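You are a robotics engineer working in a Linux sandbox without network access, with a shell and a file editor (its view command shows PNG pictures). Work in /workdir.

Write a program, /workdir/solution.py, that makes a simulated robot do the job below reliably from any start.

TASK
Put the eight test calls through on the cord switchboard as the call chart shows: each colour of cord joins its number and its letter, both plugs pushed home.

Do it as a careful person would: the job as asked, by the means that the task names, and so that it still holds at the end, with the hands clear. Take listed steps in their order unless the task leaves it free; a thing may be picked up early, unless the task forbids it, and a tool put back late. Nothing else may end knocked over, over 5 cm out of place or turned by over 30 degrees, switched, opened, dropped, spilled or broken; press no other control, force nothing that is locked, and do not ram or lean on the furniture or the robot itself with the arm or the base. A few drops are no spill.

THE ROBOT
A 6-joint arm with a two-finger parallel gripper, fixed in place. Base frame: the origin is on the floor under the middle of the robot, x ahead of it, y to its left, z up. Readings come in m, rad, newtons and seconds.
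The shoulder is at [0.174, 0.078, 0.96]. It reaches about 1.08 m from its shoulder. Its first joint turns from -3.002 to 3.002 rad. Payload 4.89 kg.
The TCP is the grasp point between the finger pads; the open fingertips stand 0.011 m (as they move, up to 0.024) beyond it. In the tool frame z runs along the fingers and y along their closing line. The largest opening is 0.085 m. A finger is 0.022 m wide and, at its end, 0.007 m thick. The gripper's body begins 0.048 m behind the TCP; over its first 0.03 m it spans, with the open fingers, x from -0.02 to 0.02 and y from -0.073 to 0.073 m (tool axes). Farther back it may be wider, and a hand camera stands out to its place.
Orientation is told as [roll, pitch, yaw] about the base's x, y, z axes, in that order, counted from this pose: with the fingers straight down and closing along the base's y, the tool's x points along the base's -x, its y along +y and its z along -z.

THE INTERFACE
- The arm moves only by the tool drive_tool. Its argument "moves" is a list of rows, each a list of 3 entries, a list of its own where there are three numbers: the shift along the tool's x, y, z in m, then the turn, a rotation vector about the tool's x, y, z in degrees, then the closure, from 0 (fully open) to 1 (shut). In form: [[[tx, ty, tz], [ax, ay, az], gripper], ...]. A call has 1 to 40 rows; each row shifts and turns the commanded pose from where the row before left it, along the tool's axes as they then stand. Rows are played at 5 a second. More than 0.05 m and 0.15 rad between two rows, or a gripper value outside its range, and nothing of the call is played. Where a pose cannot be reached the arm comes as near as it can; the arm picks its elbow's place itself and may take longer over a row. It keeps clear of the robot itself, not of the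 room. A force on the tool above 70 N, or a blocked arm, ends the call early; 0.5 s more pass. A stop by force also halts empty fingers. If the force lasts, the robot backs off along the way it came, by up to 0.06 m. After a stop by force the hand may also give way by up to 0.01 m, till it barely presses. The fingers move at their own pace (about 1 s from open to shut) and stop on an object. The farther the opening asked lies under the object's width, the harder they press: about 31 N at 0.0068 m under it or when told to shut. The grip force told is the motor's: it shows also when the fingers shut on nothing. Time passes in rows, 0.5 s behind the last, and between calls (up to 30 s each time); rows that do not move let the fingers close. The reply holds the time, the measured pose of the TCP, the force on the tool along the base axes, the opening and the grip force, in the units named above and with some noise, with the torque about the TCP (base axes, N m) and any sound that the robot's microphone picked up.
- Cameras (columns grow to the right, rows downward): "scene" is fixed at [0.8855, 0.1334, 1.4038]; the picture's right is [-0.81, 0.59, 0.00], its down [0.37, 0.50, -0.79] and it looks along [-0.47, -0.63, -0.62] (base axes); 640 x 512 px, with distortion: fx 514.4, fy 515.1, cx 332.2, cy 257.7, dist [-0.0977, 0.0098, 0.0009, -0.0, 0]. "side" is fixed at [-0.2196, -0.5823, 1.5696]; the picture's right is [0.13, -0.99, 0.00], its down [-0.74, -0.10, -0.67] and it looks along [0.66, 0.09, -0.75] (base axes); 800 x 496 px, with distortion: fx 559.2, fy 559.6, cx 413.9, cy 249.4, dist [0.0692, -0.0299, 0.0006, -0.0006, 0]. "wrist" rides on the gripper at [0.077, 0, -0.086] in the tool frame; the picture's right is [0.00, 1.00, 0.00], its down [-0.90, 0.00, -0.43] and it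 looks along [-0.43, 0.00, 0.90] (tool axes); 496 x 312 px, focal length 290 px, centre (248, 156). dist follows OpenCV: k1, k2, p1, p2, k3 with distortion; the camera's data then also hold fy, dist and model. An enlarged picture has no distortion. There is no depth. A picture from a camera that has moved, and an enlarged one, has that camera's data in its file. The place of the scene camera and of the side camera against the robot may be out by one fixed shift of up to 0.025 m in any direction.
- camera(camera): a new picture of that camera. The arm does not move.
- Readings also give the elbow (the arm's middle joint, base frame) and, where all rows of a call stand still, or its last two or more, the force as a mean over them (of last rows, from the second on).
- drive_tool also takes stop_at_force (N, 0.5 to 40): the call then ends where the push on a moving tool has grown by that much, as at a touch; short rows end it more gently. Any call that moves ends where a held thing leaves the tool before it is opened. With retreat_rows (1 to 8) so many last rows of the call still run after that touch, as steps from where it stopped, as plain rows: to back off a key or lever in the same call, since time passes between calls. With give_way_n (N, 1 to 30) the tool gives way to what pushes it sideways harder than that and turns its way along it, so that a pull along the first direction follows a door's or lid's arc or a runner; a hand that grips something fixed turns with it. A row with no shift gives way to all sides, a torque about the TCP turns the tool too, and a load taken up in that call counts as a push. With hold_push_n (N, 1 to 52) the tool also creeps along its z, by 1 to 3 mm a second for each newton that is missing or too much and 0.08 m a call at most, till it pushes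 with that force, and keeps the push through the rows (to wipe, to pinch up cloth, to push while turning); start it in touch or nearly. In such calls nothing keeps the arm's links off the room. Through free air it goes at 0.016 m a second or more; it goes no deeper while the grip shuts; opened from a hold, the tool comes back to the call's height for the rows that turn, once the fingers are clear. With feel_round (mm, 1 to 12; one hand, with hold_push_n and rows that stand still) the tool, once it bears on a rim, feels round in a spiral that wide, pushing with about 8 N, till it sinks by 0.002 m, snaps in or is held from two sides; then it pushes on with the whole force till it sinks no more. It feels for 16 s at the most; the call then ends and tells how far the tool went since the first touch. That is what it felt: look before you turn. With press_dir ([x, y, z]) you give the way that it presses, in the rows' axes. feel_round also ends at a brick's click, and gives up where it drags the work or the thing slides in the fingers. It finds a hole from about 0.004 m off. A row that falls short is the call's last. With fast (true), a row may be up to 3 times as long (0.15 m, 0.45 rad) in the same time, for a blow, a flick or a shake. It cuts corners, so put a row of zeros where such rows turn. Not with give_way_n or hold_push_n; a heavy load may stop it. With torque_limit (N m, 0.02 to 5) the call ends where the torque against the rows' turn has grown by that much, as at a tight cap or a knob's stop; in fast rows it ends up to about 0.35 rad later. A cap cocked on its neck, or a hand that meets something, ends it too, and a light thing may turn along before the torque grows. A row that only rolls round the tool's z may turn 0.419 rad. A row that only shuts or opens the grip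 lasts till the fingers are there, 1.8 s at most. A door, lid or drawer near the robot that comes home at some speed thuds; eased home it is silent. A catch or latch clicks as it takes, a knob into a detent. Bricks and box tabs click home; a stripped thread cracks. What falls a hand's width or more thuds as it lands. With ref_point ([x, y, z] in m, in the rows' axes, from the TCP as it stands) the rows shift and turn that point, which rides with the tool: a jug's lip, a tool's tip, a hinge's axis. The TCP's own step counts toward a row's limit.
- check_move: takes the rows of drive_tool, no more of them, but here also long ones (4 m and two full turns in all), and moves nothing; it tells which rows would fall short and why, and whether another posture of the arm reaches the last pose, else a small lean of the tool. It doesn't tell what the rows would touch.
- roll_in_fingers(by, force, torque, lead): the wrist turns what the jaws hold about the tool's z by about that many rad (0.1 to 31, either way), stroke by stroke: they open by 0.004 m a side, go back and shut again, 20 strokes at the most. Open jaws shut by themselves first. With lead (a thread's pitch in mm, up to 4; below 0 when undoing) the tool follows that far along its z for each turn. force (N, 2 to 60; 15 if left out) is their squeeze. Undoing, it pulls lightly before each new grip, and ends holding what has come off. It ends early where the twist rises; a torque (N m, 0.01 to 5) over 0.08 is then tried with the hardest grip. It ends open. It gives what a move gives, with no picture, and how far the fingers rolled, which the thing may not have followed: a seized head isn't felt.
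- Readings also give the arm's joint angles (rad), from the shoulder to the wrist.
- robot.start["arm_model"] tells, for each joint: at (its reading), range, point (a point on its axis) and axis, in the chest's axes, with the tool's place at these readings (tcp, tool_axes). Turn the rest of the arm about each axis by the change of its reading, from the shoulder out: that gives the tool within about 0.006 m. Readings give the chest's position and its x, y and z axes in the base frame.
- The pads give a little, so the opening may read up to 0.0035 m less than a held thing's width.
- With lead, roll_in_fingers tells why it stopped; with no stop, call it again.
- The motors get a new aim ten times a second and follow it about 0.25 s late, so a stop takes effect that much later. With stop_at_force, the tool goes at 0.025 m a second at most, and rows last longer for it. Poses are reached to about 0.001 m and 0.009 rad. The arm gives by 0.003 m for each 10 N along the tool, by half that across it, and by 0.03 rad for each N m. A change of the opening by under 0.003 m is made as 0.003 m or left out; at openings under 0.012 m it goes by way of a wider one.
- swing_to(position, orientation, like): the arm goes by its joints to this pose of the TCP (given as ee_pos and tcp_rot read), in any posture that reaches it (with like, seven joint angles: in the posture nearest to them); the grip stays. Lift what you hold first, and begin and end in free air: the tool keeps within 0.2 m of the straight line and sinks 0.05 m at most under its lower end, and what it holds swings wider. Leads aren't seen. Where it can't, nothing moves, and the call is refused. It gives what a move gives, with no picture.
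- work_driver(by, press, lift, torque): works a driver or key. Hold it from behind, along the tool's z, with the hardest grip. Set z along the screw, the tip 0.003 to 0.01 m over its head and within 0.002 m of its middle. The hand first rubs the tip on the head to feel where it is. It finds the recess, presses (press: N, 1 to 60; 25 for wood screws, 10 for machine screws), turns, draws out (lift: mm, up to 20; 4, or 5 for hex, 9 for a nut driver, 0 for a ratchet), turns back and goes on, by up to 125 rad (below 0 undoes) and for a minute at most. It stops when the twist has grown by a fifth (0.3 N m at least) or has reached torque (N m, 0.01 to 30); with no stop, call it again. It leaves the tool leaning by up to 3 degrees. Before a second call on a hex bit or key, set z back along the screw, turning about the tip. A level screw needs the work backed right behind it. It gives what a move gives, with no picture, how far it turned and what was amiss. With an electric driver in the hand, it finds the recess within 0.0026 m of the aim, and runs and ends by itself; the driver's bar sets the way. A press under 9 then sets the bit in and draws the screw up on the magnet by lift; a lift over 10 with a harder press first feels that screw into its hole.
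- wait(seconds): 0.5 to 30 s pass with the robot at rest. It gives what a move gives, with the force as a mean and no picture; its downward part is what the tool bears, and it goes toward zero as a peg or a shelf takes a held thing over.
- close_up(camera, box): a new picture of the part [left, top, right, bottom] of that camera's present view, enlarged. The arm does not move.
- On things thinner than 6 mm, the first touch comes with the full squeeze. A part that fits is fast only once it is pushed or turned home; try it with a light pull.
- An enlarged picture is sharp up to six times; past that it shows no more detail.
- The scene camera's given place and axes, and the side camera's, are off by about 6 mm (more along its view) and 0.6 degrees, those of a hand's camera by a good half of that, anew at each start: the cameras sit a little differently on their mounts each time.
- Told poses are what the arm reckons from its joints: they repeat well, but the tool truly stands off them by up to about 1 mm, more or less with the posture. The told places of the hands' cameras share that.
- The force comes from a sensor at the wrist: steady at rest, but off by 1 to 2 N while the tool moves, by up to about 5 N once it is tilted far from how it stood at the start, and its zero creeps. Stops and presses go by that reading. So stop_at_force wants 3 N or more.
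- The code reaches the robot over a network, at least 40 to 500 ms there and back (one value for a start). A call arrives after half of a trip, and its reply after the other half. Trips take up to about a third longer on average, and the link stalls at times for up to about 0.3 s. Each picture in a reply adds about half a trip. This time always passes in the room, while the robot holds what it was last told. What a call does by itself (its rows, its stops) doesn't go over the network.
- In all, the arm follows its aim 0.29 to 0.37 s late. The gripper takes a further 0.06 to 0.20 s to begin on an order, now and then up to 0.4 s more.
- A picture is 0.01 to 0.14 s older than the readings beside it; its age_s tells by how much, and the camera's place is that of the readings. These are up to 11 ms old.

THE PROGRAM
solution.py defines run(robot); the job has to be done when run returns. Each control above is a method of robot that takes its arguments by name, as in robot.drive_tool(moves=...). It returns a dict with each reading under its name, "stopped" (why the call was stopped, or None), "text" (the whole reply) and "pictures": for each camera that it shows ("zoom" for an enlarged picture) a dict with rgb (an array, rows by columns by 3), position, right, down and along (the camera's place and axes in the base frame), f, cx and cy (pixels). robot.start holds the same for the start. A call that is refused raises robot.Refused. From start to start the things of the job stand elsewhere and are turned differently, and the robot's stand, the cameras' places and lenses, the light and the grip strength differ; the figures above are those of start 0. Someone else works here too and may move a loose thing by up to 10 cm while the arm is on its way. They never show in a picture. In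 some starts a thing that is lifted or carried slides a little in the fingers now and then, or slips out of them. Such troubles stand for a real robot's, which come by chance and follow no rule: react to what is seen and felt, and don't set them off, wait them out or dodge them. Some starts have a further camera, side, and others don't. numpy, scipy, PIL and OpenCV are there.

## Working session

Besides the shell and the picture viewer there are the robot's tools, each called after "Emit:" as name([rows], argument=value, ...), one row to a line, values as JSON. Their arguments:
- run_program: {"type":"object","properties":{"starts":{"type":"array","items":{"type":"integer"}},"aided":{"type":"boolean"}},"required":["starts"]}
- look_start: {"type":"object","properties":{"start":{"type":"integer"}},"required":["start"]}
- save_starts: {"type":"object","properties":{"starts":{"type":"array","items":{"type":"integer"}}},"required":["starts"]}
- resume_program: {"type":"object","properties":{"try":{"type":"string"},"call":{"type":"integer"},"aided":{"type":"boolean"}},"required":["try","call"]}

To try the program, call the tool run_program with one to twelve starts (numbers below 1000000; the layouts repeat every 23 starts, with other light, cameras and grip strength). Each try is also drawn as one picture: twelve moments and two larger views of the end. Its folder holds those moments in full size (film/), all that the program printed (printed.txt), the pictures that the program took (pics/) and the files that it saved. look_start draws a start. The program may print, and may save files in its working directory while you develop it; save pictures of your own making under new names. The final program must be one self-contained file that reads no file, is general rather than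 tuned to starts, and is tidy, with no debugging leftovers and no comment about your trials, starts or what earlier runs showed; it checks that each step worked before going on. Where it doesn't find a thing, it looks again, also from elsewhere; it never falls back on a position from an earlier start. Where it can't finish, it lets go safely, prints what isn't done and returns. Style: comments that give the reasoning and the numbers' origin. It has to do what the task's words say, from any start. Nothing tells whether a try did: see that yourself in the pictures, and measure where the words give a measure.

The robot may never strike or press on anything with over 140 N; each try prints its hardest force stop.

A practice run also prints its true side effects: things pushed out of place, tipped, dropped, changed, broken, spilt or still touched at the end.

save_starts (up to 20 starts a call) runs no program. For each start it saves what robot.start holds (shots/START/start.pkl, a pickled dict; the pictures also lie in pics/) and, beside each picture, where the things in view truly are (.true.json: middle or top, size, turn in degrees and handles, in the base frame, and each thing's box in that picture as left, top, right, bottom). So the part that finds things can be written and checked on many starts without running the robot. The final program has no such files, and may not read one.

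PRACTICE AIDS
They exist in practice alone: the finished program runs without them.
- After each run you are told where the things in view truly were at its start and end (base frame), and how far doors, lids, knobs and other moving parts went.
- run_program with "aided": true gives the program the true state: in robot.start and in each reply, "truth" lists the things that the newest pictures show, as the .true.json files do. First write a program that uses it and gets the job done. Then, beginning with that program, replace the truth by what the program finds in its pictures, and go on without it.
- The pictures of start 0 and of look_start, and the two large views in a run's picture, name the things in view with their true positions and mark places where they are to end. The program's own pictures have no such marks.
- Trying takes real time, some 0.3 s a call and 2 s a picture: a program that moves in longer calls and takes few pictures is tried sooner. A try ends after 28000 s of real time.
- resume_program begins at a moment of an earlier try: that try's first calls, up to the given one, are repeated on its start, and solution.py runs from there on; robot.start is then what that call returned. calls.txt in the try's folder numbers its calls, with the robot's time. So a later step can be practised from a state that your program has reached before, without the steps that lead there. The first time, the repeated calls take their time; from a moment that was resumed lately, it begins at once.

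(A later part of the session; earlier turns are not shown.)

```bash
cd /workdir/dev; cat src/c_arm.py src/d_plug.py
```

```text
class Kinematics:
    """Closed-form joint angles of the six-joint arm, elbow up and wrist as at the start."""

    def __init__(self, start):
        model = start["arm_model"]
        used = [k for k, axis in enumerate(model["axis"]) if np.any(axis)]
        chest = np.array(start["chest position"])
        point = np.array(model["point"])[used] + chest
        self.range = np.array(model["range"])[used]
        self.foot = point[0]
        side = np.array(model["axis"])[used[1]]
        tcp, tool_z = np.array(model["tcp"]) + chest, np.array(model["tool_axes"][2])
        self.hand = (tcp - point[4]) @ tool_z
        wrist = tcp - self.hand * tool_z
        self.offset = (wrist - self.foot) @ side
        flat = point - np.outer((point - self.foot) @ side, side)
        self.upper, self.fore = np.linalg.norm(np.diff(flat[1:4], axis=0), axis=1)
        self.knuckle = np.linalg.norm(wrist - point[4])

    def solve(self, position, axes):
        """Joint angles, and the places of elbow, forearm's end, first and second wrist joint."""
        wrist = position - self.hand * axes[:, 2]
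        span = np.hypot(*(wrist - self.foot)[:2])
        if span < 2 * self.offset:
            return None
        swing = heading(wrist - self.foot) - np.arcsin(self.offset / span)
        out, side = level(swing), level(swing + np.pi / 2)
        link = unit(np.cross(side, axes[:, 2]))
        first = wrist + self.knuckle * link
        reach, rise = (first - self.foot) @ out, (first - self.foot)[2]
        bend = (reach ** 2 + rise ** 2 - self.upper ** 2 - self.fore ** 2) / (2 * self.upper * self.fore)
        if abs(bend) > 1:
            return None
        elbow = np.arccos(bend)
        lift = np.arctan2(reach, rise) - np.arctan2(self.fore * np.sin(elbow), self.upper + self.fore * bend)
        nod = wrap(lift + elbow + np.arctan2(-link[2], -link @ out) - np.pi / 2) + np.pi / 2
        roll = np.arctan2(np.cross(link, axes[:, 0]) @ axes[:, 2], link @ axes[:, 0])
        angles = np.array([swing, lift, elbow, nod, np.arccos(side @ axes[:, 2]), roll])
        knee = self.foot + self.upper * (out * np.sin(lift) + UP * np.cos(lift))
        return angles, np.array([knee, first - self.offset * side, first, wrist])


class Pose:
    """A place of the TCP with a level closing line (see hand_axes)."""

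    def __init__(self, position, yaw, tilt):
        self.position, self.yaw, self.tilt = np.array(position, float), float(yaw), float(tilt)
        self.axes = hand_axes(yaw, tilt)

    def shifted(self, shift):
        return Pose(self.position + shift, self.yaw, self.tilt)

    def towards(self, other, step, step_angle):
        """Poses on the straight way to other, other included."""
        angle = np.hypot(other.yaw - self.yaw, other.tilt - self.tilt)
        count = int(max(np.linalg.norm(other.position - self.position) / step, angle / step_angle)) + 1
        return [Pose(self.position + part * (other.position - self.position),
                     self.yaw + part * (other.yaw - self.yaw), self.tilt + part * (other.tilt - self.tilt))
                for part in np.arange(1, count + 1) / count]


FULL_OPENING = 0.085
SIGHT_LEAN = np.radians(18)


class Arm:
    """The robot's controls, in poses of the base frame."""

    def __init__(self, robot):
        self.robot = robot
        self.kinematics = Kinematics(robot.start)
        self.mount = np.zeros(6)
        self.opening = FULL_OPENING
        self.take(robot.start)
        self.aim = (self.position, self.axes)
        position, axes = View(robot.start["pictures"]["wrist"]).told
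        self.camera = (self.axes.T @ (position - self.position), self.axes.T @ axes)

    def take(self, reading):
        self.reading = reading
        self.position = np.array(reading["ee_pos"], float)
        self.axes = Rotation.from_euler("xyz", reading["tcp_rot"]).as_matrix() @ TOOL_AT_ZERO
        self.force = np.array(reading["wrist_force"], float)
        self.width = reading["width"]
        return reading

    def pose_at(self, position, yaw, tilt):
        """A pose whose yaw is counted from the heading at which the last joint is in mid range."""
        middle = heading(np.asarray(position) - self.kinematics.foot) + np.pi - 0.2
        return Pose(position, middle + wrap(yaw - middle), tilt)

    @property
    def pose(self):
        position, axes = self.aim
        yaw = heading(np.cross(UP, axes[:, 1]))
        return self.pose_at(position, yaw, np.arctan2(axes[:, 2] @ level(yaw), -axes[2, 2]))

    def drive(self, targets, **options):
        """Play one row for each (position, axes); tell whether all of them ran."""
        for begin in range(0, len(targets), 40):
            position, axes = self.aim
            rows = []
            for next_position, next_axes in targets[begin:begin + 40]:
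                rotvec = Rotation.from_matrix(axes.T @ next_axes).as_rotvec(degrees=True)
                rows.append([(axes.T @ (next_position - position)).tolist(), rotvec.tolist(),
                             float(1 - self.opening / FULL_OPENING)])
                position, axes = next_position, next_axes
            self.take(self.robot.drive_tool(moves=rows, **options))
            if self.reading["stopped"] or "out of reach" in self.reading["text"]:
                self.aim = (self.position, self.axes)
                return False
            self.aim = (position, axes)
        return True

    def move(self, *poses, step=0.04, **options):
        way = [self.pose]
        for pose in poses:
            way += way[-1].towards(pose, step, 0.13)
        return self.drive([(pose.position, pose.axes) for pose in way[1:]], **options)

    def grip(self, opening):
        self.opening = opening
        self.drive([self.aim])
        return self.width

    def rest(self, seconds=0.5):
        self.take(self.robot.wait(seconds=seconds))

    def look(self, camera="wrist"):
        view = View(self.robot.camera(camera=camera)["pictures"][camera])
        return view.remount(self.mount) if camera == "wrist" else view

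    def zoom(self, points, camera="wrist"):
        """An enlarged picture that shows these points, as far as the camera sees them."""
        whole = View(self.robot.start["pictures"][camera])
        if camera == "wrist":
            whole.told = (self.position + self.axes @ self.camera[0], self.axes @ self.camera[1])
            whole.remount(self.mount)
        pixels = whole.pixels(np.reshape(points, (-1, 3)))
        half = whole.size / 2 * np.clip(np.max(np.ptp(pixels, axis=0) / whole.size), 1 / 6, 1)
        middle = np.clip((pixels.min(0) + pixels.max(0)) / 2, half, whole.size - half)
        box = [int(round(edge)) for edge in (*(middle - half), *(middle + half))]
        view = View(self.robot.close_up(camera=camera, box=box)["pictures"]["zoom"])
        return view.remount(self.mount) if camera == "wrist" else view

    def looking_at(self, point, distance, yaw, tilt):
        """The pose from which the wrist camera sees point, a little above its middle and clear of the fingers."""
        sight = hand_axes(yaw, tilt - SIGHT_LEAN)[:, 2]
        return self.pose_at(point - distance * sight - hand_axes(yaw, tilt) @ self.camera[0], yaw, tilt)

PIN_LENGTH, PIN_R = 0.030, 0.0032
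BARREL_END, BARREL_R = 0.064, 0.00725
PLUG_LENGTH = 0.074
BARREL_MIDDLE = (PIN_LENGTH + BARREL_END) / 2
HUES = {"red": 3, "orange": 23, "yellow": 47, "green": 130, "blue": 222, "purple": 273}


def plug_probes():
    """Spots just inside and outside a plug's outline: way back from the tip, way off the axis,
    how far an end face bulges there when seen aslant, and their weights for brass and for barrel."""
    rows = []
    for inward in (-2.4, -1.4, -0.5, 0.5, 1.4, 2.4):
        sign = np.sign(inward)
        rows += [(inward, off, 0, sign, 0) for off in (-0.8, 0.8)]
        for side in (-1, 1):
            rows += [(back, side * (3.1 - inward), 0, sign, 0) for back in (3, 12, 17, 21, 25)]
            rows += [(back, side * (7.2 - inward), 0, 0, sign) for back in (34, 43, 52, 60)]
            rows += [(30 + inward, side * 5.3, -4.9, 0, sign), (64 - inward, side * 5.7, 4.4, 0, sign)]
    rows = np.array(rows) * [1e-3, 1e-3, 1e-3, 1, 1]
    rows[:, 3:] /= (rows[:, 3:] > 0).sum(0)
    return rows.T


PROBES = plug_probes()


def tones(view):
    """Brightness, redness and yellowness as logarithms. Shade changes only the first, so it counts little."""
    if not hasattr(view, "tones"):
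        mix = np.array([[0.07, 0.07, 0.07], [1, -1, 0], [0.5, 0.5, -1]], np.float32)
        view.tones = np.log(cv2.GaussianBlur(view.rgb, (0, 0), 0.7) + 15) @ mix.T
    return view.tones


def brass(tone):
    """1 for the hue of a pin, 0 for grey, red, orange or green."""
    red, green_over_blue = tone[..., 1], tone[..., 2] - tone[..., 1] / 2
    return np.clip(green_over_blue / 0.3 - 0.4, 0, 1) * np.clip(2 - abs(red - 0.1) / 0.22, 0, 1)


def likeness(tone, colour, ground):
    """1 for the given tone, 0 for that of the ground or for any other."""
    span = colour - ground
    share = (tone - ground) @ span / (span @ span + 0.005)
    stray = np.linalg.norm(tone - ground - share[..., None] * span, axis=-1) / (np.linalg.norm(span) + 0.1)
    return np.clip(1.5 * np.minimum(share, 1) - 0.25 - stray, 0, 1)


def colour_name(rgb, ground):
    """The cord colour nearest to rgb, on a ground of the given colour."""
    hue, saturation, _ = cv2.cvtColor(np.float32([[rgb]]) / 255, cv2.COLOR_RGB2HSV)[0, 0]
    if saturation < 0.33 or max(rgb) < 45:
        return "white" if np.mean(rgb) > 0.8 * np.mean(ground) else "black"
    return min(HUES, key=lambda name: abs(wrap(np.radians(hue - HUES[name]))))


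def pin_direction(yaw, dip):
    return np.stack([np.cos(yaw) * np.cos(dip), np.sin(yaw) * np.cos(dip), -np.sin(dip)], -1)


class Plug:
    """The middle of a plug's barrel, and the heading and dip of the way its pin points."""

    def __init__(self, pose, colour=None):
        self.pose, self.colour = np.array(pose, float), colour
        self.middle, (self.yaw, self.dip) = self.pose[:3], self.pose[3:]
        self.axis = pin_direction(self.yaw, self.dip)
        self.tip = self.middle + BARREL_MIDDLE * self.axis

    def at(self, back):
        return self.tip - np.multiply.outer(back, self.axis)

    def patch(self, view, first, last, offsets, image=None):
        """What a picture shows on a stretch of the plug's axis, at some offsets from it."""
        across = unit(np.cross(self.axis, self.middle - view.position))
        points = self.at(np.linspace(first, last, 12)) + np.multiply.outer(offsets, across)[:, None]
        return view.sample(view.pixels(points), image)

    def shades(self, view, image=None):
        """The barrel's colour, and that of the ground beside the plug."""
        return (np.median(self.patch(view, 0.037, 0.057, np.linspace(-0.004, 0.004, 5), image), axis=(0, 1)),
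                np.median(self.patch(view, 0.0, 0.07, np.array([-0.02, -0.016, -0.012, 0.012, 0.016, 0.02]), image), axis=(0, 1)))


def plug_match(view, poses, barrel, ground):
    """For each pose, how well pin and barrel stand out from what is round them, each up to 1."""
    back, off, bulge, *weights = PROBES
    axis = pin_direction(poses[:, 3], poses[:, 4])[:, None]
    sight = unit(poses[:, None, :3] + (BARREL_MIDDLE - back[:, None]) * axis - view.position)
    across = np.cross(axis, sight)
    sine = np.maximum(np.linalg.norm(across, axis=-1), 0.3)
    back = back + bulge * abs(np.sum(axis * sight, axis=-1)) / sine
    pixels = view.pixels(poses[:, None, :3] + (BARREL_MIDDLE - back)[..., None] * axis + (off / sine)[..., None] * across)
    tone, inside = view.sample(pixels, tones(view)), view.inside(pixels)
    return np.column_stack([(brass(tone) * inside) @ weights[0], (likeness(tone, barrel, ground) * inside) @ weights[1]])


def fit_plug(views, guess, spread, rounds=10, tries=120, shades=None):
    """The pose near guess that matches the pictures best. Each column of spread is a way it may be off."""
    shades = shades or [guess.shades(views[0], tones(views[0]))] * len(views)
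    random = np.random.default_rng(0)
    mean, root = np.zeros(spread.shape[1]), np.eye(spread.shape[1])
    for _ in range(rounds):
        steps = mean + random.normal(size=(tries, len(mean))) @ root.T
        poses = guess.pose + steps @ spread.T
        merit = sum(plug_match(view, poses, *shade).mean(1) for view, shade in zip(views, shades))
        elite = steps[np.argsort(0.004 * np.sum(steps ** 2, axis=1) - merit)[:tries // 7]]
        root = np.linalg.cholesky((elite - mean).T @ (elite - mean) / len(elite) * 0.8 + 0.2 * root @ root.T)
        mean = elite.mean(0)
    plug = Plug(guess.pose + spread @ mean, guess.colour)
    match = np.maximum([plug_match(view, plug.pose[None], *shade)[0] for view, shade in zip(views, shades)], 0)
    plug.quality = np.sqrt(match.prod(1)).mean()
    return plug


def on_a_level(shift, angle):
    return np.diag([shift, shift, 0, angle, 0])[:, [0, 1, 3]]


def cord_side(view, plug):
    """Above 0 where a cord of the barrel's colour leaves the tail, below where it seems to leave the tip."""
    sweep, shades = np.linspace(-0.010, 0.010, 15), plug.shades(view, tones(view))
    ahead, behind = (likeness(plug.patch(view, *stretch, sweep, tones(view)), *shades).max(0).mean()
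                     for stretch in ((-0.014, -0.004), (0.098, 0.108)))
    return behind - ahead


def spot_barrels(view, centre, half):
    """(middle, heading) of even bars of a barrel's size near the level of centre, the best first."""
    step = 0.0015
    hits = []
    for yaw in np.radians(np.arange(0, 180, 10)):
        grid = plane_grid(centre, level(yaw), level(yaw + np.pi / 2), (half, half), step)
        pixels = view.pixels(grid)
        tone = view.sample(pixels, tones(view))
        barrel, flank, shoulder = (cv2.blur(tone, size) for size in ((19, 7), (19, 3), (3, 9)))
        spread = np.sqrt(np.maximum((cv2.blur(tone * tone, (19, 7)) - barrel * barrel).sum(-1), 0))

        def unlike(other, shift, axis):
            gap = barrel - np.roll(other, shift, axis)
            return np.sqrt(np.einsum("ijc,ijc->ij", gap, gap))

        sides = np.sqrt(unlike(flank, 7, 0) * unlike(flank, -7, 0))
        ends = np.sqrt(unlike(shoulder, 14, 1) * unlike(shoulder, -14, 1))
        contrast = np.sqrt(sides * np.minimum(1.5 * ends, sides))
        pin = cv2.blur(brass(tone), (15, 5))
        pinned = np.clip(np.maximum(np.roll(pin, 21, 1), np.roll(pin, -21, 1)) / 0.3, 0, 1)
        score = contrast / (contrast + spread + 0.07) * np.sqrt(pinned) * view.inside(pixels)
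        peak = (score == cv2.dilate(score, np.ones((7, 15)))) & (score > 0.4)
        hits += [(value, spot, yaw) for value, spot in zip(score[peak], grid[peak])]
    found = []
    for _, spot, yaw in sorted(hits, key=lambda hit: -hit[0]):
        if all(np.linalg.norm(spot - other) > 0.012 for other, _ in found):
            found.append((spot, yaw))
    return found[:20]


def spot_plugs(view, centre, half):
    """The plugs that one picture shows, taken to lie on the level of centre; the surest first."""
    plugs = []
    for spot, yaw in spot_barrels(view, centre, half):
        for way in (yaw, yaw + np.pi):
            guess = Plug([*spot, way, 0])
            if brass(guess.patch(view, 0, 0.028, np.linspace(-0.006, 0.006, 7), tones(view))).mean() > 0.05:
                plug = fit_plug([view], guess, on_a_level(0.002, 0.07), rounds=6, tries=56)
                plug.colour = colour_name(*plug.shades(view))
                # A yellow cord looks like a pin, but it goes on where a pin would end.
                plug.score = plug.quality * min(1, 0.8 + 0.5 * cord_side(view, plug))
                plugs.append(plug)
    return distinct(plugs)


def distinct(plugs):
    """Of plugs that take up the same place, the surest."""
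    kept = []
    for plug in sorted(plugs, key=lambda plug: -plug.score):
        line = plug.at(np.linspace(0.015, BARREL_END, 8))
        if plug.score > 0.2 and all(np.linalg.norm(line - other.middle, axis=1).min() > 0.009 for other in kept):
            kept.append(plug)
    return kept


def raise_plug(plug, top_view, side_view):
    """A plug spotted from above, with the height and dip that a second picture gives it."""
    ray = unit(top_view.position - plug.middle)
    shades = [plug.shades(top_view, tones(top_view))] * 2
    heights, dips = np.meshgrid(np.arange(-0.004, 0.075, 0.002), np.radians(np.arange(-45, 61, 3)))
    # Turning about the line that keeps the plug's picture in the top view on its axis.
    lift = unit(ray - (ray @ plug.axis) * plug.axis)
    axes = np.cos(dips).reshape(-1, 1) * plug.axis - np.sin(dips).reshape(-1, 1) * lift
    poses = np.column_stack([plug.middle + heights.reshape(-1, 1) * ray, np.arctan2(axes[:, 1], axes[:, 0]), -np.arcsin(axes[:, 2])])
    merit = sum(plug_match(view, poses, *shades[0]).mean(1) for view in (top_view, side_view))
    best = Plug(poses[np.argmax(merit)], plug.colour)
    return fit_plug([top_view, side_view], best, np.diag([0.0015, 0.0015, 0.002, 0.03, 0.05]), shades=shades)
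```

```bash
cd /workdir/dev; cat src/e_chart.py src/f_room.py
```

```text
CHART_WIDTH, CHART_HEIGHT, CHART_LEAN = 0.422, 0.302, np.radians(30)
CELLS = np.array([(x, 0.224 - 0.0605 * row) for x in (-0.1035, 0.1035) for row in range(4)])
BAR_RISE, BAR_HALF, BADGE_SHIFT = 0.006, np.array([0.050, 0.0062]), 0.0705
LABEL_SHIFT = 0.021


class Chart:
    """The call chart, by the middle of its lower edge and the heading of its lines."""

    def __init__(self, x, y, table, yaw):
        self.foot, self.yaw = np.array([x, y, table]), yaw
        self.right, self.back = level(yaw), level(yaw + np.pi / 2)
        self.up = UP * np.cos(CHART_LEAN) + self.back * np.sin(CHART_LEAN)

    def at(self, places):
        return self.foot + places[..., :1] * self.right + places[..., 1:] * self.up


def find_chart(view, board):
    """The place behind the board where the eight colour bars stand out most from their cells."""
    def bar_contrast(feet, yaw, along, rim):
        spots = np.array([[(x, y) for x in along] for y in (0, BAR_HALF[1] + rim, -BAR_HALF[1] - rim)])
        points = Chart(0, 0, board.table, yaw).at(CELLS[:, None, None] + [0, BAR_RISE] + spots)
        pixels = view.pixels(points.reshape(-1, 3) + feet[:, None])
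        tone = view.sample(pixels, tones(view)).reshape(len(feet), *points.shape)
        bar = tone[:, :, :1].mean(3, keepdims=True)
        contrast = np.linalg.norm(tone[:, :, 1:] - bar, axis=-1).mean(-1).min(-1)
        uneven = np.linalg.norm(tone[:, :, :1] - bar, axis=-1).mean((2, 3))
        return np.clip((contrast - 2 * uneven) / (contrast + 0.2), 0, 1).mean(1)

    def best(centre, right, half, step, yaws, along, rim):
        feet = plane_grid(centre, right * step[0] / step[1], np.cross(UP, right), half, step[1]).reshape(-1, 3)
        scores = np.array([bar_contrast(feet, yaw, along, rim) for yaw in yaws])
        turn_index, foot_index = np.unravel_index(np.argmax(scores), scores.shape)
        return scores.max(), feet[foot_index], yaws[turn_index]

    behind = (board.centre - 0.3 * board.axes[:, 1]) * [1, 1, 0]
    _, foot, yaw = best(behind, board.axes[:, 0], (0.12, 0.22), (0.015, 0.006),
                        board.yaw + np.pi + np.radians(np.arange(-39, 40, 3)), (-0.035, 0, 0.035), 0.005)
    score, foot, yaw = best(foot, level(yaw), (0.021, 0.012), (0.0015, 0.0015), yaw + np.radians(np.arange(-4, 4.1, 1)),
                            np.linspace(-0.048, 0.048, 9), 0.002)
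    return score, Chart(*foot[:2], board.table, yaw)


def glyph(view, centre, right, down, half):
    """The ink of a printed character, brought to a standard place and size."""
    light = view.sample(view.pixels(plane_grid(centre, right, down, half, half[1] / 24))).mean(-1)
    paper, dark = np.percentile(light, (75, 4))
    ink = np.clip(1.5 * (paper - light) / (paper - dark + 1) - 0.5, 0, 1).astype(np.float32)
    _, labels, stats, _ = cv2.connectedComponentsWithStats(np.uint8(ink > 0.15))
    core = labels[12:-12, labels.shape[1] // 4:-(labels.shape[1] // 4)]
    ink *= np.isin(labels, core[core > 0])
    moments = cv2.moments(ink + 1e-6)
    middle = np.array([moments["m10"], moments["m01"]]) / moments["m00"]
    scale = np.sqrt(np.array([moments["mu20"], moments["mu02"]]) / moments["m00"]) / 6
    standard = cv2.warpAffine(ink, np.column_stack([np.diag(scale), middle - 15.5 * scale]), (32, 32),
                              flags=cv2.WARP_INVERSE_MAP | cv2.INTER_LINEAR)
    standard = cv2.GaussianBlur(standard, (0, 0), 1.0).ravel()
    return unit(standard - standard.mean() + 1e-9)


def read_chart(view, chart, board, board_views):
    """{colour: (number, letter)} and the weakest match of a character with the board's labels."""
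    jacks, weakest = [], 1
    for names, side in ((JACKS[:8], -1), (JACKS[8:], 1)):
        badges = [glyph(view, chart.at(cell + [side * BADGE_SHIFT, 0]), chart.right, -chart.up, (0.0145, 0.0155))
                  for cell in CELLS]
        match = np.zeros((8, 8))
        for column, name in enumerate(names):
            place = board.jack(name) + side * LABEL_SHIFT * board.axes[:, 1]
            for seen in board_views:
                if seen.inside(seen.pixels(place), 12):
                    label = glyph(seen, place, -board.axes[:, 0], board.axes[:, 1], (0.010, 0.0075))
                    match[:, column] = np.maximum(match[:, column], np.dot(badges, label))
        cells, columns = linear_sum_assignment(-match)
        jacks.append([names[column] for column in columns])
        weakest = min(weakest, match[cells, columns].min())
    colours = []
    for cell in CELLS:
        bar, paper = (view.sample(view.pixels(plane_grid(chart.at(cell + [0, rise]), chart.right, chart.up, (0.03, 0.002), 0.002)))
                      for rise in (BAR_RISE, BAR_RISE + 0.012))
        colours.append(colour_name(np.median(bar, axis=(0, 1)), np.median(paper, axis=(0, 1))))
    return dict(zip(colours, zip(*jacks))), weakest

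PAD_CORNER = np.array([-0.011, 0.0, 0.024])
WIDE, NARROW, HELD = 0.030, 0.023, 0.0145


def box_points(low, high, step):
    """Points on the faces of a box."""
    lines = [np.linspace(a, b, int(np.ceil(abs(b - a) / step)) + 1) for a, b in zip(low, high)]
    points = np.stack(np.meshgrid(*lines), -1).reshape(-1, 3)
    return points[np.any(np.isclose(points, low) | np.isclose(points, high), axis=1)]


@lru_cache(maxsize=None)
def hand_points(opening):
    """The hand's skin in tool axes, for openings up to about 0.04 m."""
    inner = opening / 2
    finger = np.vstack([box_points((-0.011, inner, 0.006), (0.011, inner + 0.007, 0.024), 0.006),
                        box_points((-0.011, inner, -0.014), (0.011, inner + 0.013, 0.006), 0.008),
                        box_points((-0.014, inner + 0.004, -0.040), (0.014, inner + 0.031, -0.020), 0.014)])
    angles = np.radians(np.arange(0, 360, 30))
    body = [(0.042 * np.cos(a), 0.042 * np.sin(a), z) for a in angles for z in np.arange(-0.1, -0.25, -0.025)]
    camera = [(x, y, z) for x, z in ((0.064, -0.092), (0.086, -0.083), (0.097, -0.107), (0.075, -0.116), (0.05, -0.1))
              for y in (-0.018, 0, 0.018)]
    return np.vstack([finger, finger * [1, -1, 1], body, camera,
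                      box_points((-0.02, -0.055 - inner / 2, -0.080), (0.02, 0.055 + inner / 2, -0.048), 0.016),
                      box_points((-0.053, -0.017, -0.122), (-0.032, 0.017, -0.084), 0.019)])


def box_distance(local, half):
    excess = np.abs(local) - half
    return np.linalg.norm(np.maximum(excess, 0), axis=-1) + np.minimum(excess.max(-1), 0)


def plug_distance(points, plug):
    back = np.clip((plug.tip - points) @ plug.axis, 0, PLUG_LENGTH)
    radius = np.where((back > PIN_LENGTH - 0.003) & (back < BARREL_END + 0.003), BARREL_R, PIN_R)
    return np.linalg.norm(points - plug.at(back), axis=-1) - radius


class Room:
    """What the hand has to keep clear of: table, board, chart and seated plugs."""

    def __init__(self, kinematics, board):
        self.kinematics, self.board = kinematics, board
        self.chart = None
        self.seated = {}
        self.outline = None

    def standing(self, jack):
        return Plug([*(self.board.jack(jack) - PIN_LENGTH * UP), 0, np.pi / 2])

    def distance(self, points):
        """From each point to the nearest thing that stands on the table."""
        half = np.append(BOARD_HALF, BOARD_HEIGHT)
        gap = box_distance(self.board.local(points) + BOARD_HEIGHT * UP, half)
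        if self.chart:
            # The chart counts as solid behind its face, where its stand is, and 0.01 m larger all round.
            chart, local = self.chart, points - self.chart.foot
            face = np.cross(chart.right, chart.up)
            gap = np.minimum(gap, np.max([local @ face, abs(local @ chart.right) - CHART_WIDTH / 2,
                                          local[..., 2] - CHART_HEIGHT * chart.up[2]], axis=0) - 0.01)
        if self.seated:
            local = self.board.local(points)[..., None, :] - self.board.local(np.array([*map(self.board.jack, self.seated)]))
            above = local[..., 2] - (PLUG_LENGTH - PIN_LENGTH)
            aside = np.hypot(local[..., 0], local[..., 1]) - BARREL_R
            gap = np.minimum(gap, np.maximum(above, aside).min(-1))
        return gap

    def inland(self, point):
        """How far inside the table's outline a point lies."""
        return cv2.pointPolygonTest(self.outline, (float(point[0]), float(point[1])), True)

    def clearance(self, pose, opening):
        """The least gap between the robot and the room, or -1 where the arm cannot take the pose."""
        solution = self.kinematics.solve(pose.position, pose.axes)
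        if solution is None:
            return -1
        angles, joints = solution
        limits = self.kinematics.range
        if angles[2] < 0.3 or np.sin(angles[4]) < 0.25 or np.any((angles < limits[:, 0] + 0.08) | (angles > limits[:, 1] - 0.08)):
            return -1
        hand = pose.position + hand_points(opening) @ pose.axes.T
        arm = np.vstack([joints[1:], (joints[0] + joints[1]) / 2])
        links = np.minimum(self.distance(arm), arm[:, 2] - self.board.table).min() - 0.075
        # Only the fingers may come down to the table.
        low = np.min(hand[:, 2] + 0.01 * (hand_points(opening)[:, 2] > 0)) - self.board.table
        return min(self.distance(hand).min(), links, low)


    def way_clear(self, poses, opening, margin=0.004):
        return all(self.clearance(pose, opening) > margin
                   for first, last in zip(poses, poses[1:]) for pose in first.towards(last, 0.02, 0.1))

    def aloft(self, pose, height):
        """The pose with the fingers straight down, at this height or above and drawn in till it is in reach."""
        position = np.append(pose.position[:2], max(pose.position[2], self.board.table + height))
        inward = unit((self.kinematics.foot - position) * [1, 1, 0])
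        for draw in np.arange(0, 0.4, 0.02):
            raised = Pose(position + draw * inward, pose.yaw, 0)
            if self.clearance(raised.shifted(-0.015 * inward), WIDE) > 0.005:
                break
        return raised

    def climb(self, pose, height, opening):
        """A clear way from pose up to the cruising height, or None."""
        top = self.aloft(pose, height)
        for back, rise in ((0, 0.08), (0.08, 0), (0, 0.04), (0.04, 0), (0, 0)):
            if pose.position[2] + rise <= top.position[2] or not back + rise:
                way = [pose, pose.shifted(rise * UP - back * pose.axes[:, 2]), top]
                if self.way_clear(way, opening, 0.002):
                    return way
        return None


class Grasp:
    """A hold on a plug's barrel, with the fingers leaning back over its cord by the given angle."""

    def __init__(self, plug, lean, table, skew=0.0):
        self.plug, self.lean, self.skew = plug, lean, skew
        back = min(PIN_LENGTH + 0.006 + 0.022 * np.cos(lean), 0.054) if lean >= 0 else 0.040
        centre = plug.at(back)
        # A negative lean turns the hand round, so that the camera stays on its upper side.
        tilt = lean - plug.dip
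        self.yaw, self.tilt = plug.yaw + skew + np.pi * (lean < 0), -tilt if lean < 0 else tilt
        axes = hand_axes(self.yaw, self.tilt)
        over = np.cos(plug.dip) * UP + np.sin(plug.dip) * level(plug.yaw + skew)
        lowest = min(0, (axes @ (PAD_CORNER * [-2, 0, 0]))[2])
        self.depth = min(0.009, (centre[2] + lowest - table - 0.0013) / over[2])
        self.position = centre - self.depth * over - axes @ PAD_CORNER
        frame = hand_axes(0, lean) @ axes.T
        self.held = Plug([*(frame @ (centre - self.position) + back * level(0)), 0, 0], plug.colour)


def table_outline(views, board):
    """The convex outline of what has the colour of the table round the board."""
    grid = plane_grid(board.centre - BOARD_HEIGHT * UP, board.axes[:, 0], board.axes[:, 1], (0.7, 0.5), 0.005)
    gap = box_distance(board.local(grid)[..., :2], BOARD_HALF)
    seen = [(view.sample(pixels, tones(view))[..., 1:], view.inside(pixels, 2))
            for view in views for pixels in [view.pixels(grid)]]
    table = np.median(np.concatenate([hue[inside & (gap > 0.05) & (gap < 0.15) & (board.local(grid)[..., 1] < 0.07)]
                                      for hue, inside in seen]), axis=0)
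    like = np.any([inside & (np.linalg.norm((hue - table) * [1, 0.6], axis=-1) < 0.1) for hue, inside in seen], axis=0)
    like = cv2.morphologyEx(np.uint8(like), cv2.MORPH_OPEN, np.ones((3, 3))) | (gap < 0.03)
    _, parts = cv2.connectedComponents(cv2.morphologyEx(np.uint8(like), cv2.MORPH_CLOSE, np.ones((5, 5))))
    return cv2.convexHull(np.float32(grid[parts == parts[tuple(np.array(parts.shape) // 2)]][:, :2]))
```

```bash
cd /workdir/dev; cat src/g_job.py; cat dbg.py devutil.py order.py
```

```text
CRUISE = 0.32
HANG = 0.30
LYING = np.array([0.01, 0.01, 0.0005, 0.3, 0.005])
ANYHOW = np.array([0.03, 0.03, 0.02, 0.5, 0.3])
IN_HAND = np.array([0.004, 0.0005, 0.002, 0.02, 0.1])


class Setback(Exception):
    """A step did not work; the job looks again and goes on from what it then sees."""


def around(centre, half):
    return centre + half * np.array([[1, 0, 0], [-1, 0, 0], [0, 1, 0], [0, -1, 0]])


class Job:
    def __init__(self, robot):
        self.arm = Arm(robot)
        self.room = None
        self.calls = {}
        self.loose = []

    @property
    def board(self):
        return self.room.board

    @property
    def front(self):
        """The heading from the numbers to the letters, which is towards the robot."""
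        return self.board.yaw + np.pi / 2

    def on_table(self, x, y, height=BARREL_R):
        return self.board.centre + self.board.axes @ [x, y, height - BOARD_HEIGHT]

    # ---- getting about

    def travel(self, goal, height=CRUISE):
        here, opening = self.arm.pose, min(self.arm.opening, WIDE)
        up, down = self.room.climb(here, height, opening), self.room.climb(goal, height, opening)
        if down is None:
            raise Setback("no clear way to a pose")
        way = [*(up or [here, self.room.aloft(here, height)]), *down[::-1]]
        lowest = min(here.position[2], goal.position[2]) - self.board.table
        if lowest > height - 0.08 and self.room.way_clear([here, goal], opening):
            way = [here, goal]
        if not self.arm.move(*way[1:]):
            raise Setback("the arm was stopped on its way")

    def viewpoint(self, point, distance, sight):
        """A pose in reach from which the wrist camera sees point as nearly as possible along sight."""
        options = []
        for yaw in self.front + np.radians(np.arange(-90, 91, 15)):
            for tilt in np.radians(np.arange(-45, 50, 6)):
                miss = np.arccos(np.clip(hand_axes(yaw, tilt - SIGHT_LEAN)[:, 2] @ unit(sight), -1, 1))
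                options.append((miss + 0.05 * abs(wrap(yaw - self.arm.pose.yaw)), yaw, tilt))
        for _, yaw, tilt in sorted(options):
            pose = self.arm.looking_at(point, distance, yaw, tilt)
            if self.room.clearance(pose, WIDE) > 0.02 and self.room.climb(pose, CRUISE, WIDE):
                return pose
        raise Setback("no place to look from")

    # ---- taking stock

    def find_things(self):
        arm, start = self.arm, self.arm.robot.start
        found = [find_board(View(picture), 0.80, arm.kinematics.foot + [0.25, -0.3, 0], 0.9)
                 for name, picture in start["pictures"].items() if name != "wrist"]
        self.room = Room(arm.kinematics, max(found, key=lambda pair: pair[0])[1])
        self.travel(arm.looking_at(self.board.centre, 0.36, self.front, 0))
        views = [arm.look()]
        self.room.board = find_board(views[0], self.board.top, self.board.centre, 0.3)[1]
        self.travel(arm.looking_at(self.on_table(0, -0.33, 0.18), 0.5, self.front, np.radians(-40)))
        self.room.chart = find_chart(arm.look(), self.board)[1]
        labels = []
        for shift, distance, yaw, tilt in ((0.07, 0.25, 70, 35), (0.11, 0.22, 0, 12), (0, 0.2, 0, -30),
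                                           (-0.11, 0.22, 0, 12), (-0.07, 0.25, -70, 35)):
            point = self.board.centre + shift * self.board.axes[:, 0]
            self.travel(arm.looking_at(point, distance, self.front + np.radians(yaw), np.radians(tilt)), 0.15)
            views.append(arm.look())
        for search in (0.012, 0.003):
            rings = [see_rings(view.remount(arm.mount), self.board, search) for view in views]
            self.room.board, arm.mount, self.fit_error = fit_board(rings, self.board, np.zeros(6))
        self.travel(self.viewpoint(self.board.centre, 0.42, -UP))
        labels = [arm.zoom(around(self.board.centre + side * 0.075 * self.board.axes[:, 0], 0.08)) for side in (-1, 1)]
        chart = self.room.chart
        self.travel(self.viewpoint(chart.at(np.array([0, 0.17])), 0.5, np.cross(chart.up, chart.right)))
        view = arm.zoom(chart.at(np.array([[-0.23, -0.02], [0.23, -0.02], [-0.23, 0.28], [0.23, 0.28]])))
        self.chart_score, self.room.chart = find_chart(view, self.board)
        self.calls, self.weakest = read_chart(view, self.room.chart, self.board, labels)

    def survey(self):
        """Look over the whole table for loose plugs."""
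        plugs, views = [], []
        for x, y, tiles in ((-0.28, -0.03, ((0, 0.12), (0, -0.11))), (0, -0.08, ((0, 0.24), (0, -0.1))),
                            (0.28, -0.03, ((0, 0.12), (0, -0.11)))):
            self.travel(self.viewpoint(self.on_table(x, y), 0.48, -UP))
            views.append(self.arm.look())
            for dx, dy in tiles:
                centre = self.on_table(x + dx, y + dy)
                plugs += spot_plugs(self.arm.zoom(around(centre, 0.135)), centre, 0.22, LYING)
        if self.room.outline is None:
            self.room.outline = table_outline(views, self.board)
        plugs = [plug for plug in distinct(plugs) if self.room.distance(plug.middle) > 0]
        self.loose = [plug for colour in self.calls
                      for plug in [p for p in plugs if p.colour == colour][:2 - self.seated_count(colour)]]

    def seated_count(self, colour):
        return list(self.room.seated.values()).count(colour)

    def locate(self, colour, near, half=0.11):
        """The plugs of this colour near a place, measured from two directions."""
        seen = []
        toward = unit((near - self.arm.kinematics.foot) * [1, 1, 0])
        outward = unit((near - self.board.centre) * [1, 1, 0])
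        for sight in (0.7 * toward - 0.3 * outward - UP, -UP):
            self.travel(self.viewpoint(near, 0.42, sight))
            view = self.arm.zoom(around(near, half))
            seen.append((view, spot_plugs(view, near, 1.6 * half, ANYHOW * [1, 1, 0.3, 1, 0.5])))
        (side_view, side_plugs), (top_view, top_plugs) = seen
        found = []
        for plug in top_plugs:
            pairs = [fit_plug([(top_view, plug), (side_view, other)], ANYHOW) for other in side_plugs
                     if other.colour == plug.colour and other.axis @ plug.axis > 0.7
                     and np.linalg.norm(other.middle - plug.middle) < 0.05]
            best = max(pairs, key=lambda pair: pair.quality, default=None)
            if best is None or best.quality < 0.8 * plug.quality:
                best = fit_plug([(top_view, self.laid_flat(plug, top_view))], LYING)
            best.score, best.view = plug.score, top_view
            found.append(best)
        wanted = [plug for plug in found if plug.colour == colour and plug.score > 0.45][:2 - self.seated_count(colour)]
        self.loose = [plug for plug in self.loose if plug.colour != colour
                      and not top_view.inside(top_view.pixels(plug.middle), 50)]
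        self.loose += wanted + [plug for plug in found if plug.colour != colour and plug.score > 0.5]
        return wanted

    def laid_flat(self, plug, view):
        middle = view.on_level(view.pixels(plug.middle), self.board.table + BARREL_R)[0]
        return Plug([*(middle + BARREL_MIDDLE * level(plug.yaw)), plug.yaw, 0], plug.colour)

    def settled(self, plug):
        """A plug that is nearly level with the table lies on it."""
        lying = self.board.table + BARREL_R
        if abs(plug.middle[2] - lying) < 0.002 and abs(plug.dip) < 0.07 or plug.middle[2] < lying:
            return Plug([*(plug.middle + BARREL_MIDDLE * level(plug.yaw))[:2], lying, plug.yaw, 0], plug.colour)
        return plug

    # ---- planning

    def grasp_pose(self, grasp):
        return self.arm.pose_at(grasp.position, grasp.yaw, grasp.tilt)

    def grasp_gap(self, grasp, opening):
        """How much room the fingers have beside the other loose plugs."""
        points = grasp.position + hand_points(opening) @ hand_axes(grasp.yaw, grasp.tilt).T
        return min([plug_distance(points, other).min() for other in self.loose
                    if 0.005 < np.linalg.norm(other.middle - grasp.plug.middle) < 0.15], default=1)

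    def workable(self, grasp):
        """The opening with which this grasp can be made, or None."""
        pose = self.grasp_pose(grasp)
        for opening in (WIDE, NARROW)[:1 if abs(grasp.skew) > 0.2 else 2]:
            if self.room.clearance(pose, opening) > 0.003 and self.grasp_gap(grasp, opening) > 0:
                if self.room.climb(self.before(pose), CRUISE, opening) and self.room.way_clear([self.before(pose), pose], opening, 0.002):
                    return opening
        return None

    @staticmethod
    def before(pose):
        return pose.shifted(0.025 * UP - 0.015 * pose.axes[:, 2])

    def seat_pose(self, held, lean, jack, yaw, height=0.0):
        """The pose that has the held plug upright, with its tip this high over the jack."""
        frame = hand_axes(yaw, lean - np.pi / 2) @ hand_axes(0, lean).T
        upright = turn(np.cross(level(yaw), UP) * (held.dip))
        pose = self.arm.pose_at(self.board.jack(jack) + height * UP - upright @ frame @ held.tip, yaw, lean - np.pi / 2 + held.dip)
        return pose

    def seat_yaw(self, held, lean, jack):
        """The heading for the hand at a jack that is nearest to the board's front, or None."""
        for swing in (0, 15, -15, 30, -30, 45, -45, 60, -60, 80, -80):
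            yaw = self.front + np.radians(swing)
            home = self.seat_pose(held, lean, jack, yaw, -PIN_LENGTH)
            if self.room.clearance(home, 0.024) > 0.003 and self.room.climb(home.shifted(0.05 * UP), CRUISE, HELD):
                return yaw
        return None

    def direct_grasp(self, plugs, jack):
        """The best (grasp, opening) from which one of the plugs can go straight into the jack."""
        leans = (55, 60, 50) if jack.isdigit() else (45, 55, 35, 28, 22)
        for skew in (0, 8, -8, 15, -15):
            for lean in np.radians(leans):
                for plug in plugs:
                    grasp = Grasp(self.settled(plug), lean, self.board.table, np.radians(skew))
                    opening = self.workable(grasp)
                    if opening and self.seat_yaw(grasp.held, lean, jack) is not None:
                        return grasp, opening
        return None

    def any_grasp(self, plugs):
        for skew in (0, 12, -12, 25, -25, 35, -35):
            for lean in np.radians((20, -20, 35, -35, 8, -8, 50, -50)):
                for plug in plugs:
                    grasp = Grasp(self.settled(plug), lean, self.board.table, np.radians(skew))
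                    opening = self.workable(grasp)
                    if opening:
                        return grasp, opening
        return None

    def elbow_room(self, plug):
        """The least gap between a lying plug and the other loose plugs with their cords."""
        line = plug.at(np.linspace(0, 0.09, 7))
        others = [other.at(np.linspace(0, 0.22, 15)) for other in self.loose if other.colour != plug.colour]
        return np.linalg.norm(line[:, None] - np.vstack(others), axis=-1).min() if others else 1

    def landing(self, colour, jack):
        """Where the far plug of a cord is best laid down, with its tail towards the jack; and how good that is."""
        options = []
        end = 0 if self.board.local(self.board.jack(jack))[0] > 0 else np.pi
        for swing in np.radians(np.arange(-40, 41, 4)):
            for reach in (0.30, 0.27):
                yaw = self.board.yaw + end + swing
                plug = Plug([*(self.board.jack(jack) + reach * level(yaw))[:2], self.board.table + BARREL_R, yaw, 0], colour)
                reachable = np.linalg.norm((plug.tip - self.arm.kinematics.foot)[:2])
                merit = (min(self.room.inland(plug.tip) / 0.12, 1) * min(self.room.distance(plug.tip) / 0.12, 1)
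                         * min(0.5 + self.elbow_room(plug) / 0.1, 1) * np.clip((0.92 - reachable) / 0.12, 0, 1))
                options.append((merit - 0.1 * abs(swing) + 0.3 * (reach - 0.30), plug))
        return max(options, key=lambda option: option[0])

    # ---- handling

    def in_hand(self, view, held, lean):
        """The held plug as this picture shows it, in the frame in which it was meant to lie level."""
        frame = hand_axes(0, lean) @ self.arm.axes.T
        local = copy(view)
        local.position, local.axes = frame @ (view.position - self.arm.position), frame @ view.axes
        self.local_view = local
        return fit_plug([(local, held)], IN_HAND)

    def held_points(self, held, lean):
        frame = self.arm.axes @ hand_axes(0, lean).T
        return self.arm.position + held.at(np.array([-0.012, 0.08])) @ frame.T

    def pick(self, grasp, opening):
        arm = self.arm
        arm.opening = opening
        self.travel(self.before(self.grasp_pose(grasp)))
        plug = grasp.plug
        view = arm.zoom(plug.at(np.array([-0.015, 0.085])))
        flat = plug.dip == 0
        seen = fit_plug([(view, plug)], LYING if flat else np.array([0.003, 0.003, 0.001, 0.1, 0.02]), (0.004, 0.002, 0.0012))
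        self.log("pregrasp", (seen.middle - plug.middle) * 1000, "q %.2f ev %.2f" % (seen.quality, pin_evidence(view, seen)))
        if seen.quality < 0.45:
            raise Setback("the plug is no longer where it was")
        grasp = Grasp(self.settled(seen), grasp.lean, self.board.table, grasp.skew)
        pose = self.grasp_pose(grasp)
        arm.move(pose.shifted(0.016 * UP), step=0.02)
        arm.rest()
        idle = arm.force
        arm.move(pose, step=0.004, stop_at_force=8)
        self.log("down", arm.force - idle, (arm.position - pose.position) * 1000, arm.reading["stopped"])
        width = arm.grip(0)
        self.log("grip", width, arm.reading["gripper_force"], arm.force - idle)
        if abs(width - HELD) > 0.003:
            arm.grip(opening)
            arm.move(self.before(arm.pose))
            raise Setback("the fingers did not close on the barrel")
        return grasp

    def seat(self, grasp, jack, yaw):
        arm, held, lean = self.arm, grasp.held, grasp.lean
        arm.move(self.seat_pose(held, lean, jack, yaw, 0.016), step=0.02)
        arm.rest()
        if arm.width < HELD - 0.004:
            raise Setback("the plug slipped out of the fingers")
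        view = arm.zoom(np.vstack([self.held_points(held, lean), around(self.board.jack(jack), 0.012)]))
        seen = self.in_hand(view, held, lean)
        ring = ring_centre(view, self.board.jack(jack), 0.003)
        self.log("hand", (seen.tip - held.tip) * 1000, np.degrees(seen.dip).round(1), "q %.2f" % seen.quality, "ring",
                 None if ring is None else self.board.axes.T @ (view.on_level(ring, self.board.top)[0] - self.board.jack(jack)) * 1000)
        if seen.quality > 0.5 and np.linalg.norm(seen.tip - held.tip) > 0.0025:
            held = seen
        mouth = self.seat_pose(held, lean, jack, yaw)
        arm.move(mouth.shifted(0.003 * UP), step=0.01)
        idle = arm.force
        for depth in (0.010, 0.028, 0.033, 0.037, 0.041, 0.045):
            went = arm.move(mouth.shifted(-depth * UP), step=0.004, stop_at_force=10 if depth < 0.02 else 35)
            sunk = mouth.position[2] - arm.position[2]
            self.log("in", depth, round(sunk * 1000, 1), self.board.axes.T @ (arm.force - idle), arm.reading.get("heard"), arm.reading["stopped"])
            if not went or "snap" in str(arm.reading.get("heard")):
                break
        if sunk < 0.008:
            arm.move(mouth.shifted(0.05 * UP))
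            raise Setback("the pin missed the jack")
        arm.aim = (np.append(arm.aim[0][:2], arm.position[2]), arm.aim[1])
        arm.grip(0.024)
        self.room.seated[jack] = held.colour
        arm.move(arm.pose.shifted(-0.09 * arm.pose.axes[:, 2]), step=0.02)

    def first_plug(self, grasp, opening, jack):
        arm = self.arm
        _, landing = self.landing(grasp.plug.colour, jack)
        grasp = self.pick(grasp, opening)
        yaw = self.seat_yaw(grasp.held, grasp.lean, jack)
        hover = self.seat_pose(grasp.held, grasp.lean, jack, yaw, 0.06)

        def over(point, height):
            return self.seat_pose(grasp.held, grasp.lean, jack, yaw).shifted(
                np.append(point[:2], self.board.table + height) - self.board.jack(jack))

        rise = self.room.climb(arm.pose, 0.2, HELD)
        way = [*rise[1:], over(grasp.plug.tip, HANG)]
        same_side = self.board.local(grasp.plug.tip)[0] * self.board.local(landing.tip)[0] > 0
        if not same_side:
            way += [over(grasp.plug.tip, HANG + 0.2), over(landing.tip, HANG + 0.2)]
        arm.move(*way, over(landing.tip, HANG), step=0.025)
        arm.rest(1.5)
        self.film(landing.tip + 0.15 * UP)
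        start, end = landing.tip, self.board.jack(jack)
        arm.move(over(0.8 * start + 0.2 * end, 0.19), over(0.3 * start + 0.7 * end, 0.19), step=0.02)
        self.film(landing.tip + 0.05 * UP)
        arm.move(over(end, 0.17), hover, step=0.02)
        self.seat(grasp, jack, yaw)
        self.loose = [plug for plug in self.loose if plug.colour != landing.colour] + [landing]

    def second_plug(self, grasp, opening, jack):
        grasp = self.pick(grasp, opening)
        yaw = self.seat_yaw(grasp.held, grasp.lean, jack)
        hover = self.seat_pose(grasp.held, grasp.lean, jack, yaw, 0.06)
        rise = self.room.climb(self.arm.pose, 0.2, HELD)
        self.arm.move(*rise[1:], hover.shifted(0.08 * UP), hover, step=0.025)
        self.seat(grasp, jack, yaw)

    def fetch(self, grasp, opening, jack):
        """Lay a plug that cannot be taken straight to its jack where it can be."""
        plug, options = grasp.plug, []
        for x in np.arange(-0.42, 0.43, 0.02):
            for y in np.arange(-0.2, 0.11, 0.02):
                for swing in (0, 0.4, -0.4, 0.8, -0.8):
                    moved = Plug([*self.on_table(x, y), plug.yaw + swing, 0], plug.colour)
                    cost = np.linalg.norm(moved.middle - plug.middle) + 0.05 * abs(swing)
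                    if cost < 0.3:
                        options.append((cost + max(0, 0.05 - self.elbow_room(moved)) * 3, len(options), moved))
        for _, _, moved in sorted(options):
            if self.room.inland(moved.middle) < 0.06 or self.room.distance(moved.tip) < 0.04:
                continue
            astray = [Plug(moved.pose + [*(0.02 * level(way)), 0, 0], plug.colour) for way in (0, 1.6, 3.1, 4.7)]
            laying = Grasp(moved, grasp.lean, self.board.table)
            if all(self.room.clearance(self.grasp_pose(Grasp(other, np.radians(55), self.board.table)), WIDE) > 0.004
                   for other in astray) and self.workable(laying):
                break
        else:
            raise Setback("no free place on the table")
        self.pick(grasp, opening)
        down = self.grasp_pose(laying)
        lifted = self.room.climb(self.arm.pose, 0.1, HELD)
        self.arm.move(*lifted[1:], self.room.aloft(down, 0.1), self.before(down), step=0.025)
        self.arm.move(down.shifted(0.001 * UP), step=0.006, stop_at_force=8)
        self.arm.grip(WIDE)
        self.arm.move(self.before(self.arm.pose))
        self.loose = [other for other in self.loose if np.linalg.norm(other.middle - plug.middle) > 0.005] + [moved]

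    def step(self, colour):
        """Bring this colour's call one step further."""
        jacks = [jack for jack in self.calls[colour] if jack not in self.room.seated]
        known = [plug.middle for plug in self.loose if plug.colour == colour]
        plugs = self.locate(colour, np.append(np.mean(known, axis=0)[:2], self.board.table + BARREL_R)) if known else []
        self.log("located", colour, [(self.board.local(p.tip).round(3).tolist(), round(np.degrees(wrap(p.yaw - self.board.yaw))), round(np.degrees(p.dip), 1), round(p.quality, 2)) for p in plugs],
                 "expected", [self.board.local(k).round(3).tolist() for k in known])
        if not plugs:
            self.survey()
            raise Setback(f"no loose {colour} plug in sight")
        plugs.sort(key=lambda plug: self.board.local(plug.middle)[1])
        direct = self.direct_grasp(plugs, jacks[0])
        if direct:
            self.log("direct", jacks[0], np.degrees([direct[0].lean, direct[0].skew]), direct[1])
            (self.first_plug if len(jacks) == 2 else self.second_plug)(*direct, jacks[0])
            return
        other = self.any_grasp(plugs)
        if other is None:
            raise Setback(f"no way to take hold of a {colour} plug")
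        self.log("fetch", np.degrees([other[0].lean, other[0].skew]), other[1])
        self.fetch(*other, jacks[0])

import pickle, time, traceback
np.set_printoptions(precision=2,suppress=True,linewidth=200)
LOG=open('log.txt','w'); VIEWS=[]; CALLS=[0]
def _log(self,*a):
    print('[%d t%.0f]'%(CALLS[0],self.arm.reading['t']),*[x.round(2).tolist() if isinstance(x,np.ndarray) else x for x in a],file=LOG,flush=True)
Job.log=_log
def _film(self,X,half=0.25):
    for c in ('scene','side'):
        if c in self.arm.robot.start['pictures']: self.arm.zoom(np.vstack([around(X,half),X+UP*half,X-UP*half*0.6]),c)
Job.film=_film
class Counting:
    def __init__(s,r): s.r=r; s.start=r.start; s.Refused=r.Refused
    def __getattr__(s,n):
        f=getattr(s.r,n)
        def g(**k):
            CALLS[0]+=1; out=f(**k)
            if n=='drive_tool' and (out['stopped'] or 'out of reach' in out['text'] or out.get('heard') not in (None,'snap',['snap'])): print('   call',CALLS[0],out['stopped'],'REACH' if 'out of reach' in out['text'] else '',out.get('heard'),out['wrist_force'],file=LOG,flush=True)
            return out
        return g
def run(robot):
    job=Job(Counting(robot))
    try:
        job.find_things()
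        job.log('board',job.board.pose.round(4).tolist(),(job.arm.mount*1000),'err %.2f chart %.2f weakest %.2f'%(job.fit_error*1000,job.chart_score,job.weakest),''.join(k[:2]+v[0]+v[1]+' ' for k,v in job.calls.items()))
        pickle.dump((job.board.pose,job.arm.mount,job.room.chart.foot,job.room.chart.yaw),open('state.pkl','wb'))
        job.survey()
        job.log('survey',' '.join('%s%.2f%s'%(p.colour[:3],p.score,'' if (job.board.centre-p.middle)@p.axis>0 else 'R') for p in job.loose))
        for colour in ORDER:
            for attempt in range(4):
                if job.seated_count(colour)==2: break
                try: job.step(colour)
                except Setback as e:
                    job.log('SETBACK',e)
                    if job.arm.opening==0: return
            job.film(job.board.centre,0.3)
    except Exception: traceback.print_exc()
    finally: print(job.room.seated,job.arm.reading['t'])
import pickle, numpy as np, cv2, json, glob
from lib import *
def mkview(t):
    rgb,told,focal,centre=t[:4]
    v=View(dict(rgb=rgb,position=told[0],right=told[1][:,0],down=told[1][:,1],along=told[1][:,2],f=focal[0],fy=focal[1],cx=centre[0]+.5,cy=centre[1]+.5))
    return v
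def loadpic(path):
    d=json.load(open(path+'.json')); d['rgb']=cv2.imread(path+'.png')[:,:,::-1].copy(); return View(d)
def tile(ims,cols):
    H=max(i.shape[0] for i in ims); W=max(i.shape[1] for i in ims)
    rows=(len(ims)+cols-1)//cols
    out=np.zeros((H*rows,W*cols,3),np.uint8)
    for k,i in enumerate(ims):
        out[(k//cols)*H:(k//cols)*H+i.shape[0],(k%cols)*W:(k%cols)*W+i.shape[1]]=np.clip(i,0,255)
    return out
def save(name,ims,cols): cv2.imwrite(name,tile(ims,cols)[:,:,::-1])
np.set_printoptions(precision=4,suppress=True,linewidth=160)
S11=(1,3,4,5,6,9,11,12,16,18,19,21)
def load11(s):
    V,pose,mount=pickle.load(open(f'../runs/011_start{s}/views.pkl','rb'))
    return [mkview(v).remount(mount) for v in V],Board(*pose),mount
def truth(s):
    out={}
    for f in glob.glob(f'../shots/{s}/pics/*.true.json'):
        for t in json.load(open(f))['things']:
            if 'plug' in t['name']: out[(t['name'].split()[0],tuple(t['centre']))]=t
    return [(k[0],t) for k,t in out.items()]
def runstate(run):
    pose,mount,foot,yaw=pickle.load(open(f'../runs/{run}/state.pkl','rb')); return Board(*pose),mount
def runpic(run,n,mount):
    f=glob.glob(f'../runs/{run}/pics/{n:03d}_*.png')[0][:-4]
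    return loadpic(f).remount(mount)
ORDER=['orange','green','black']
```

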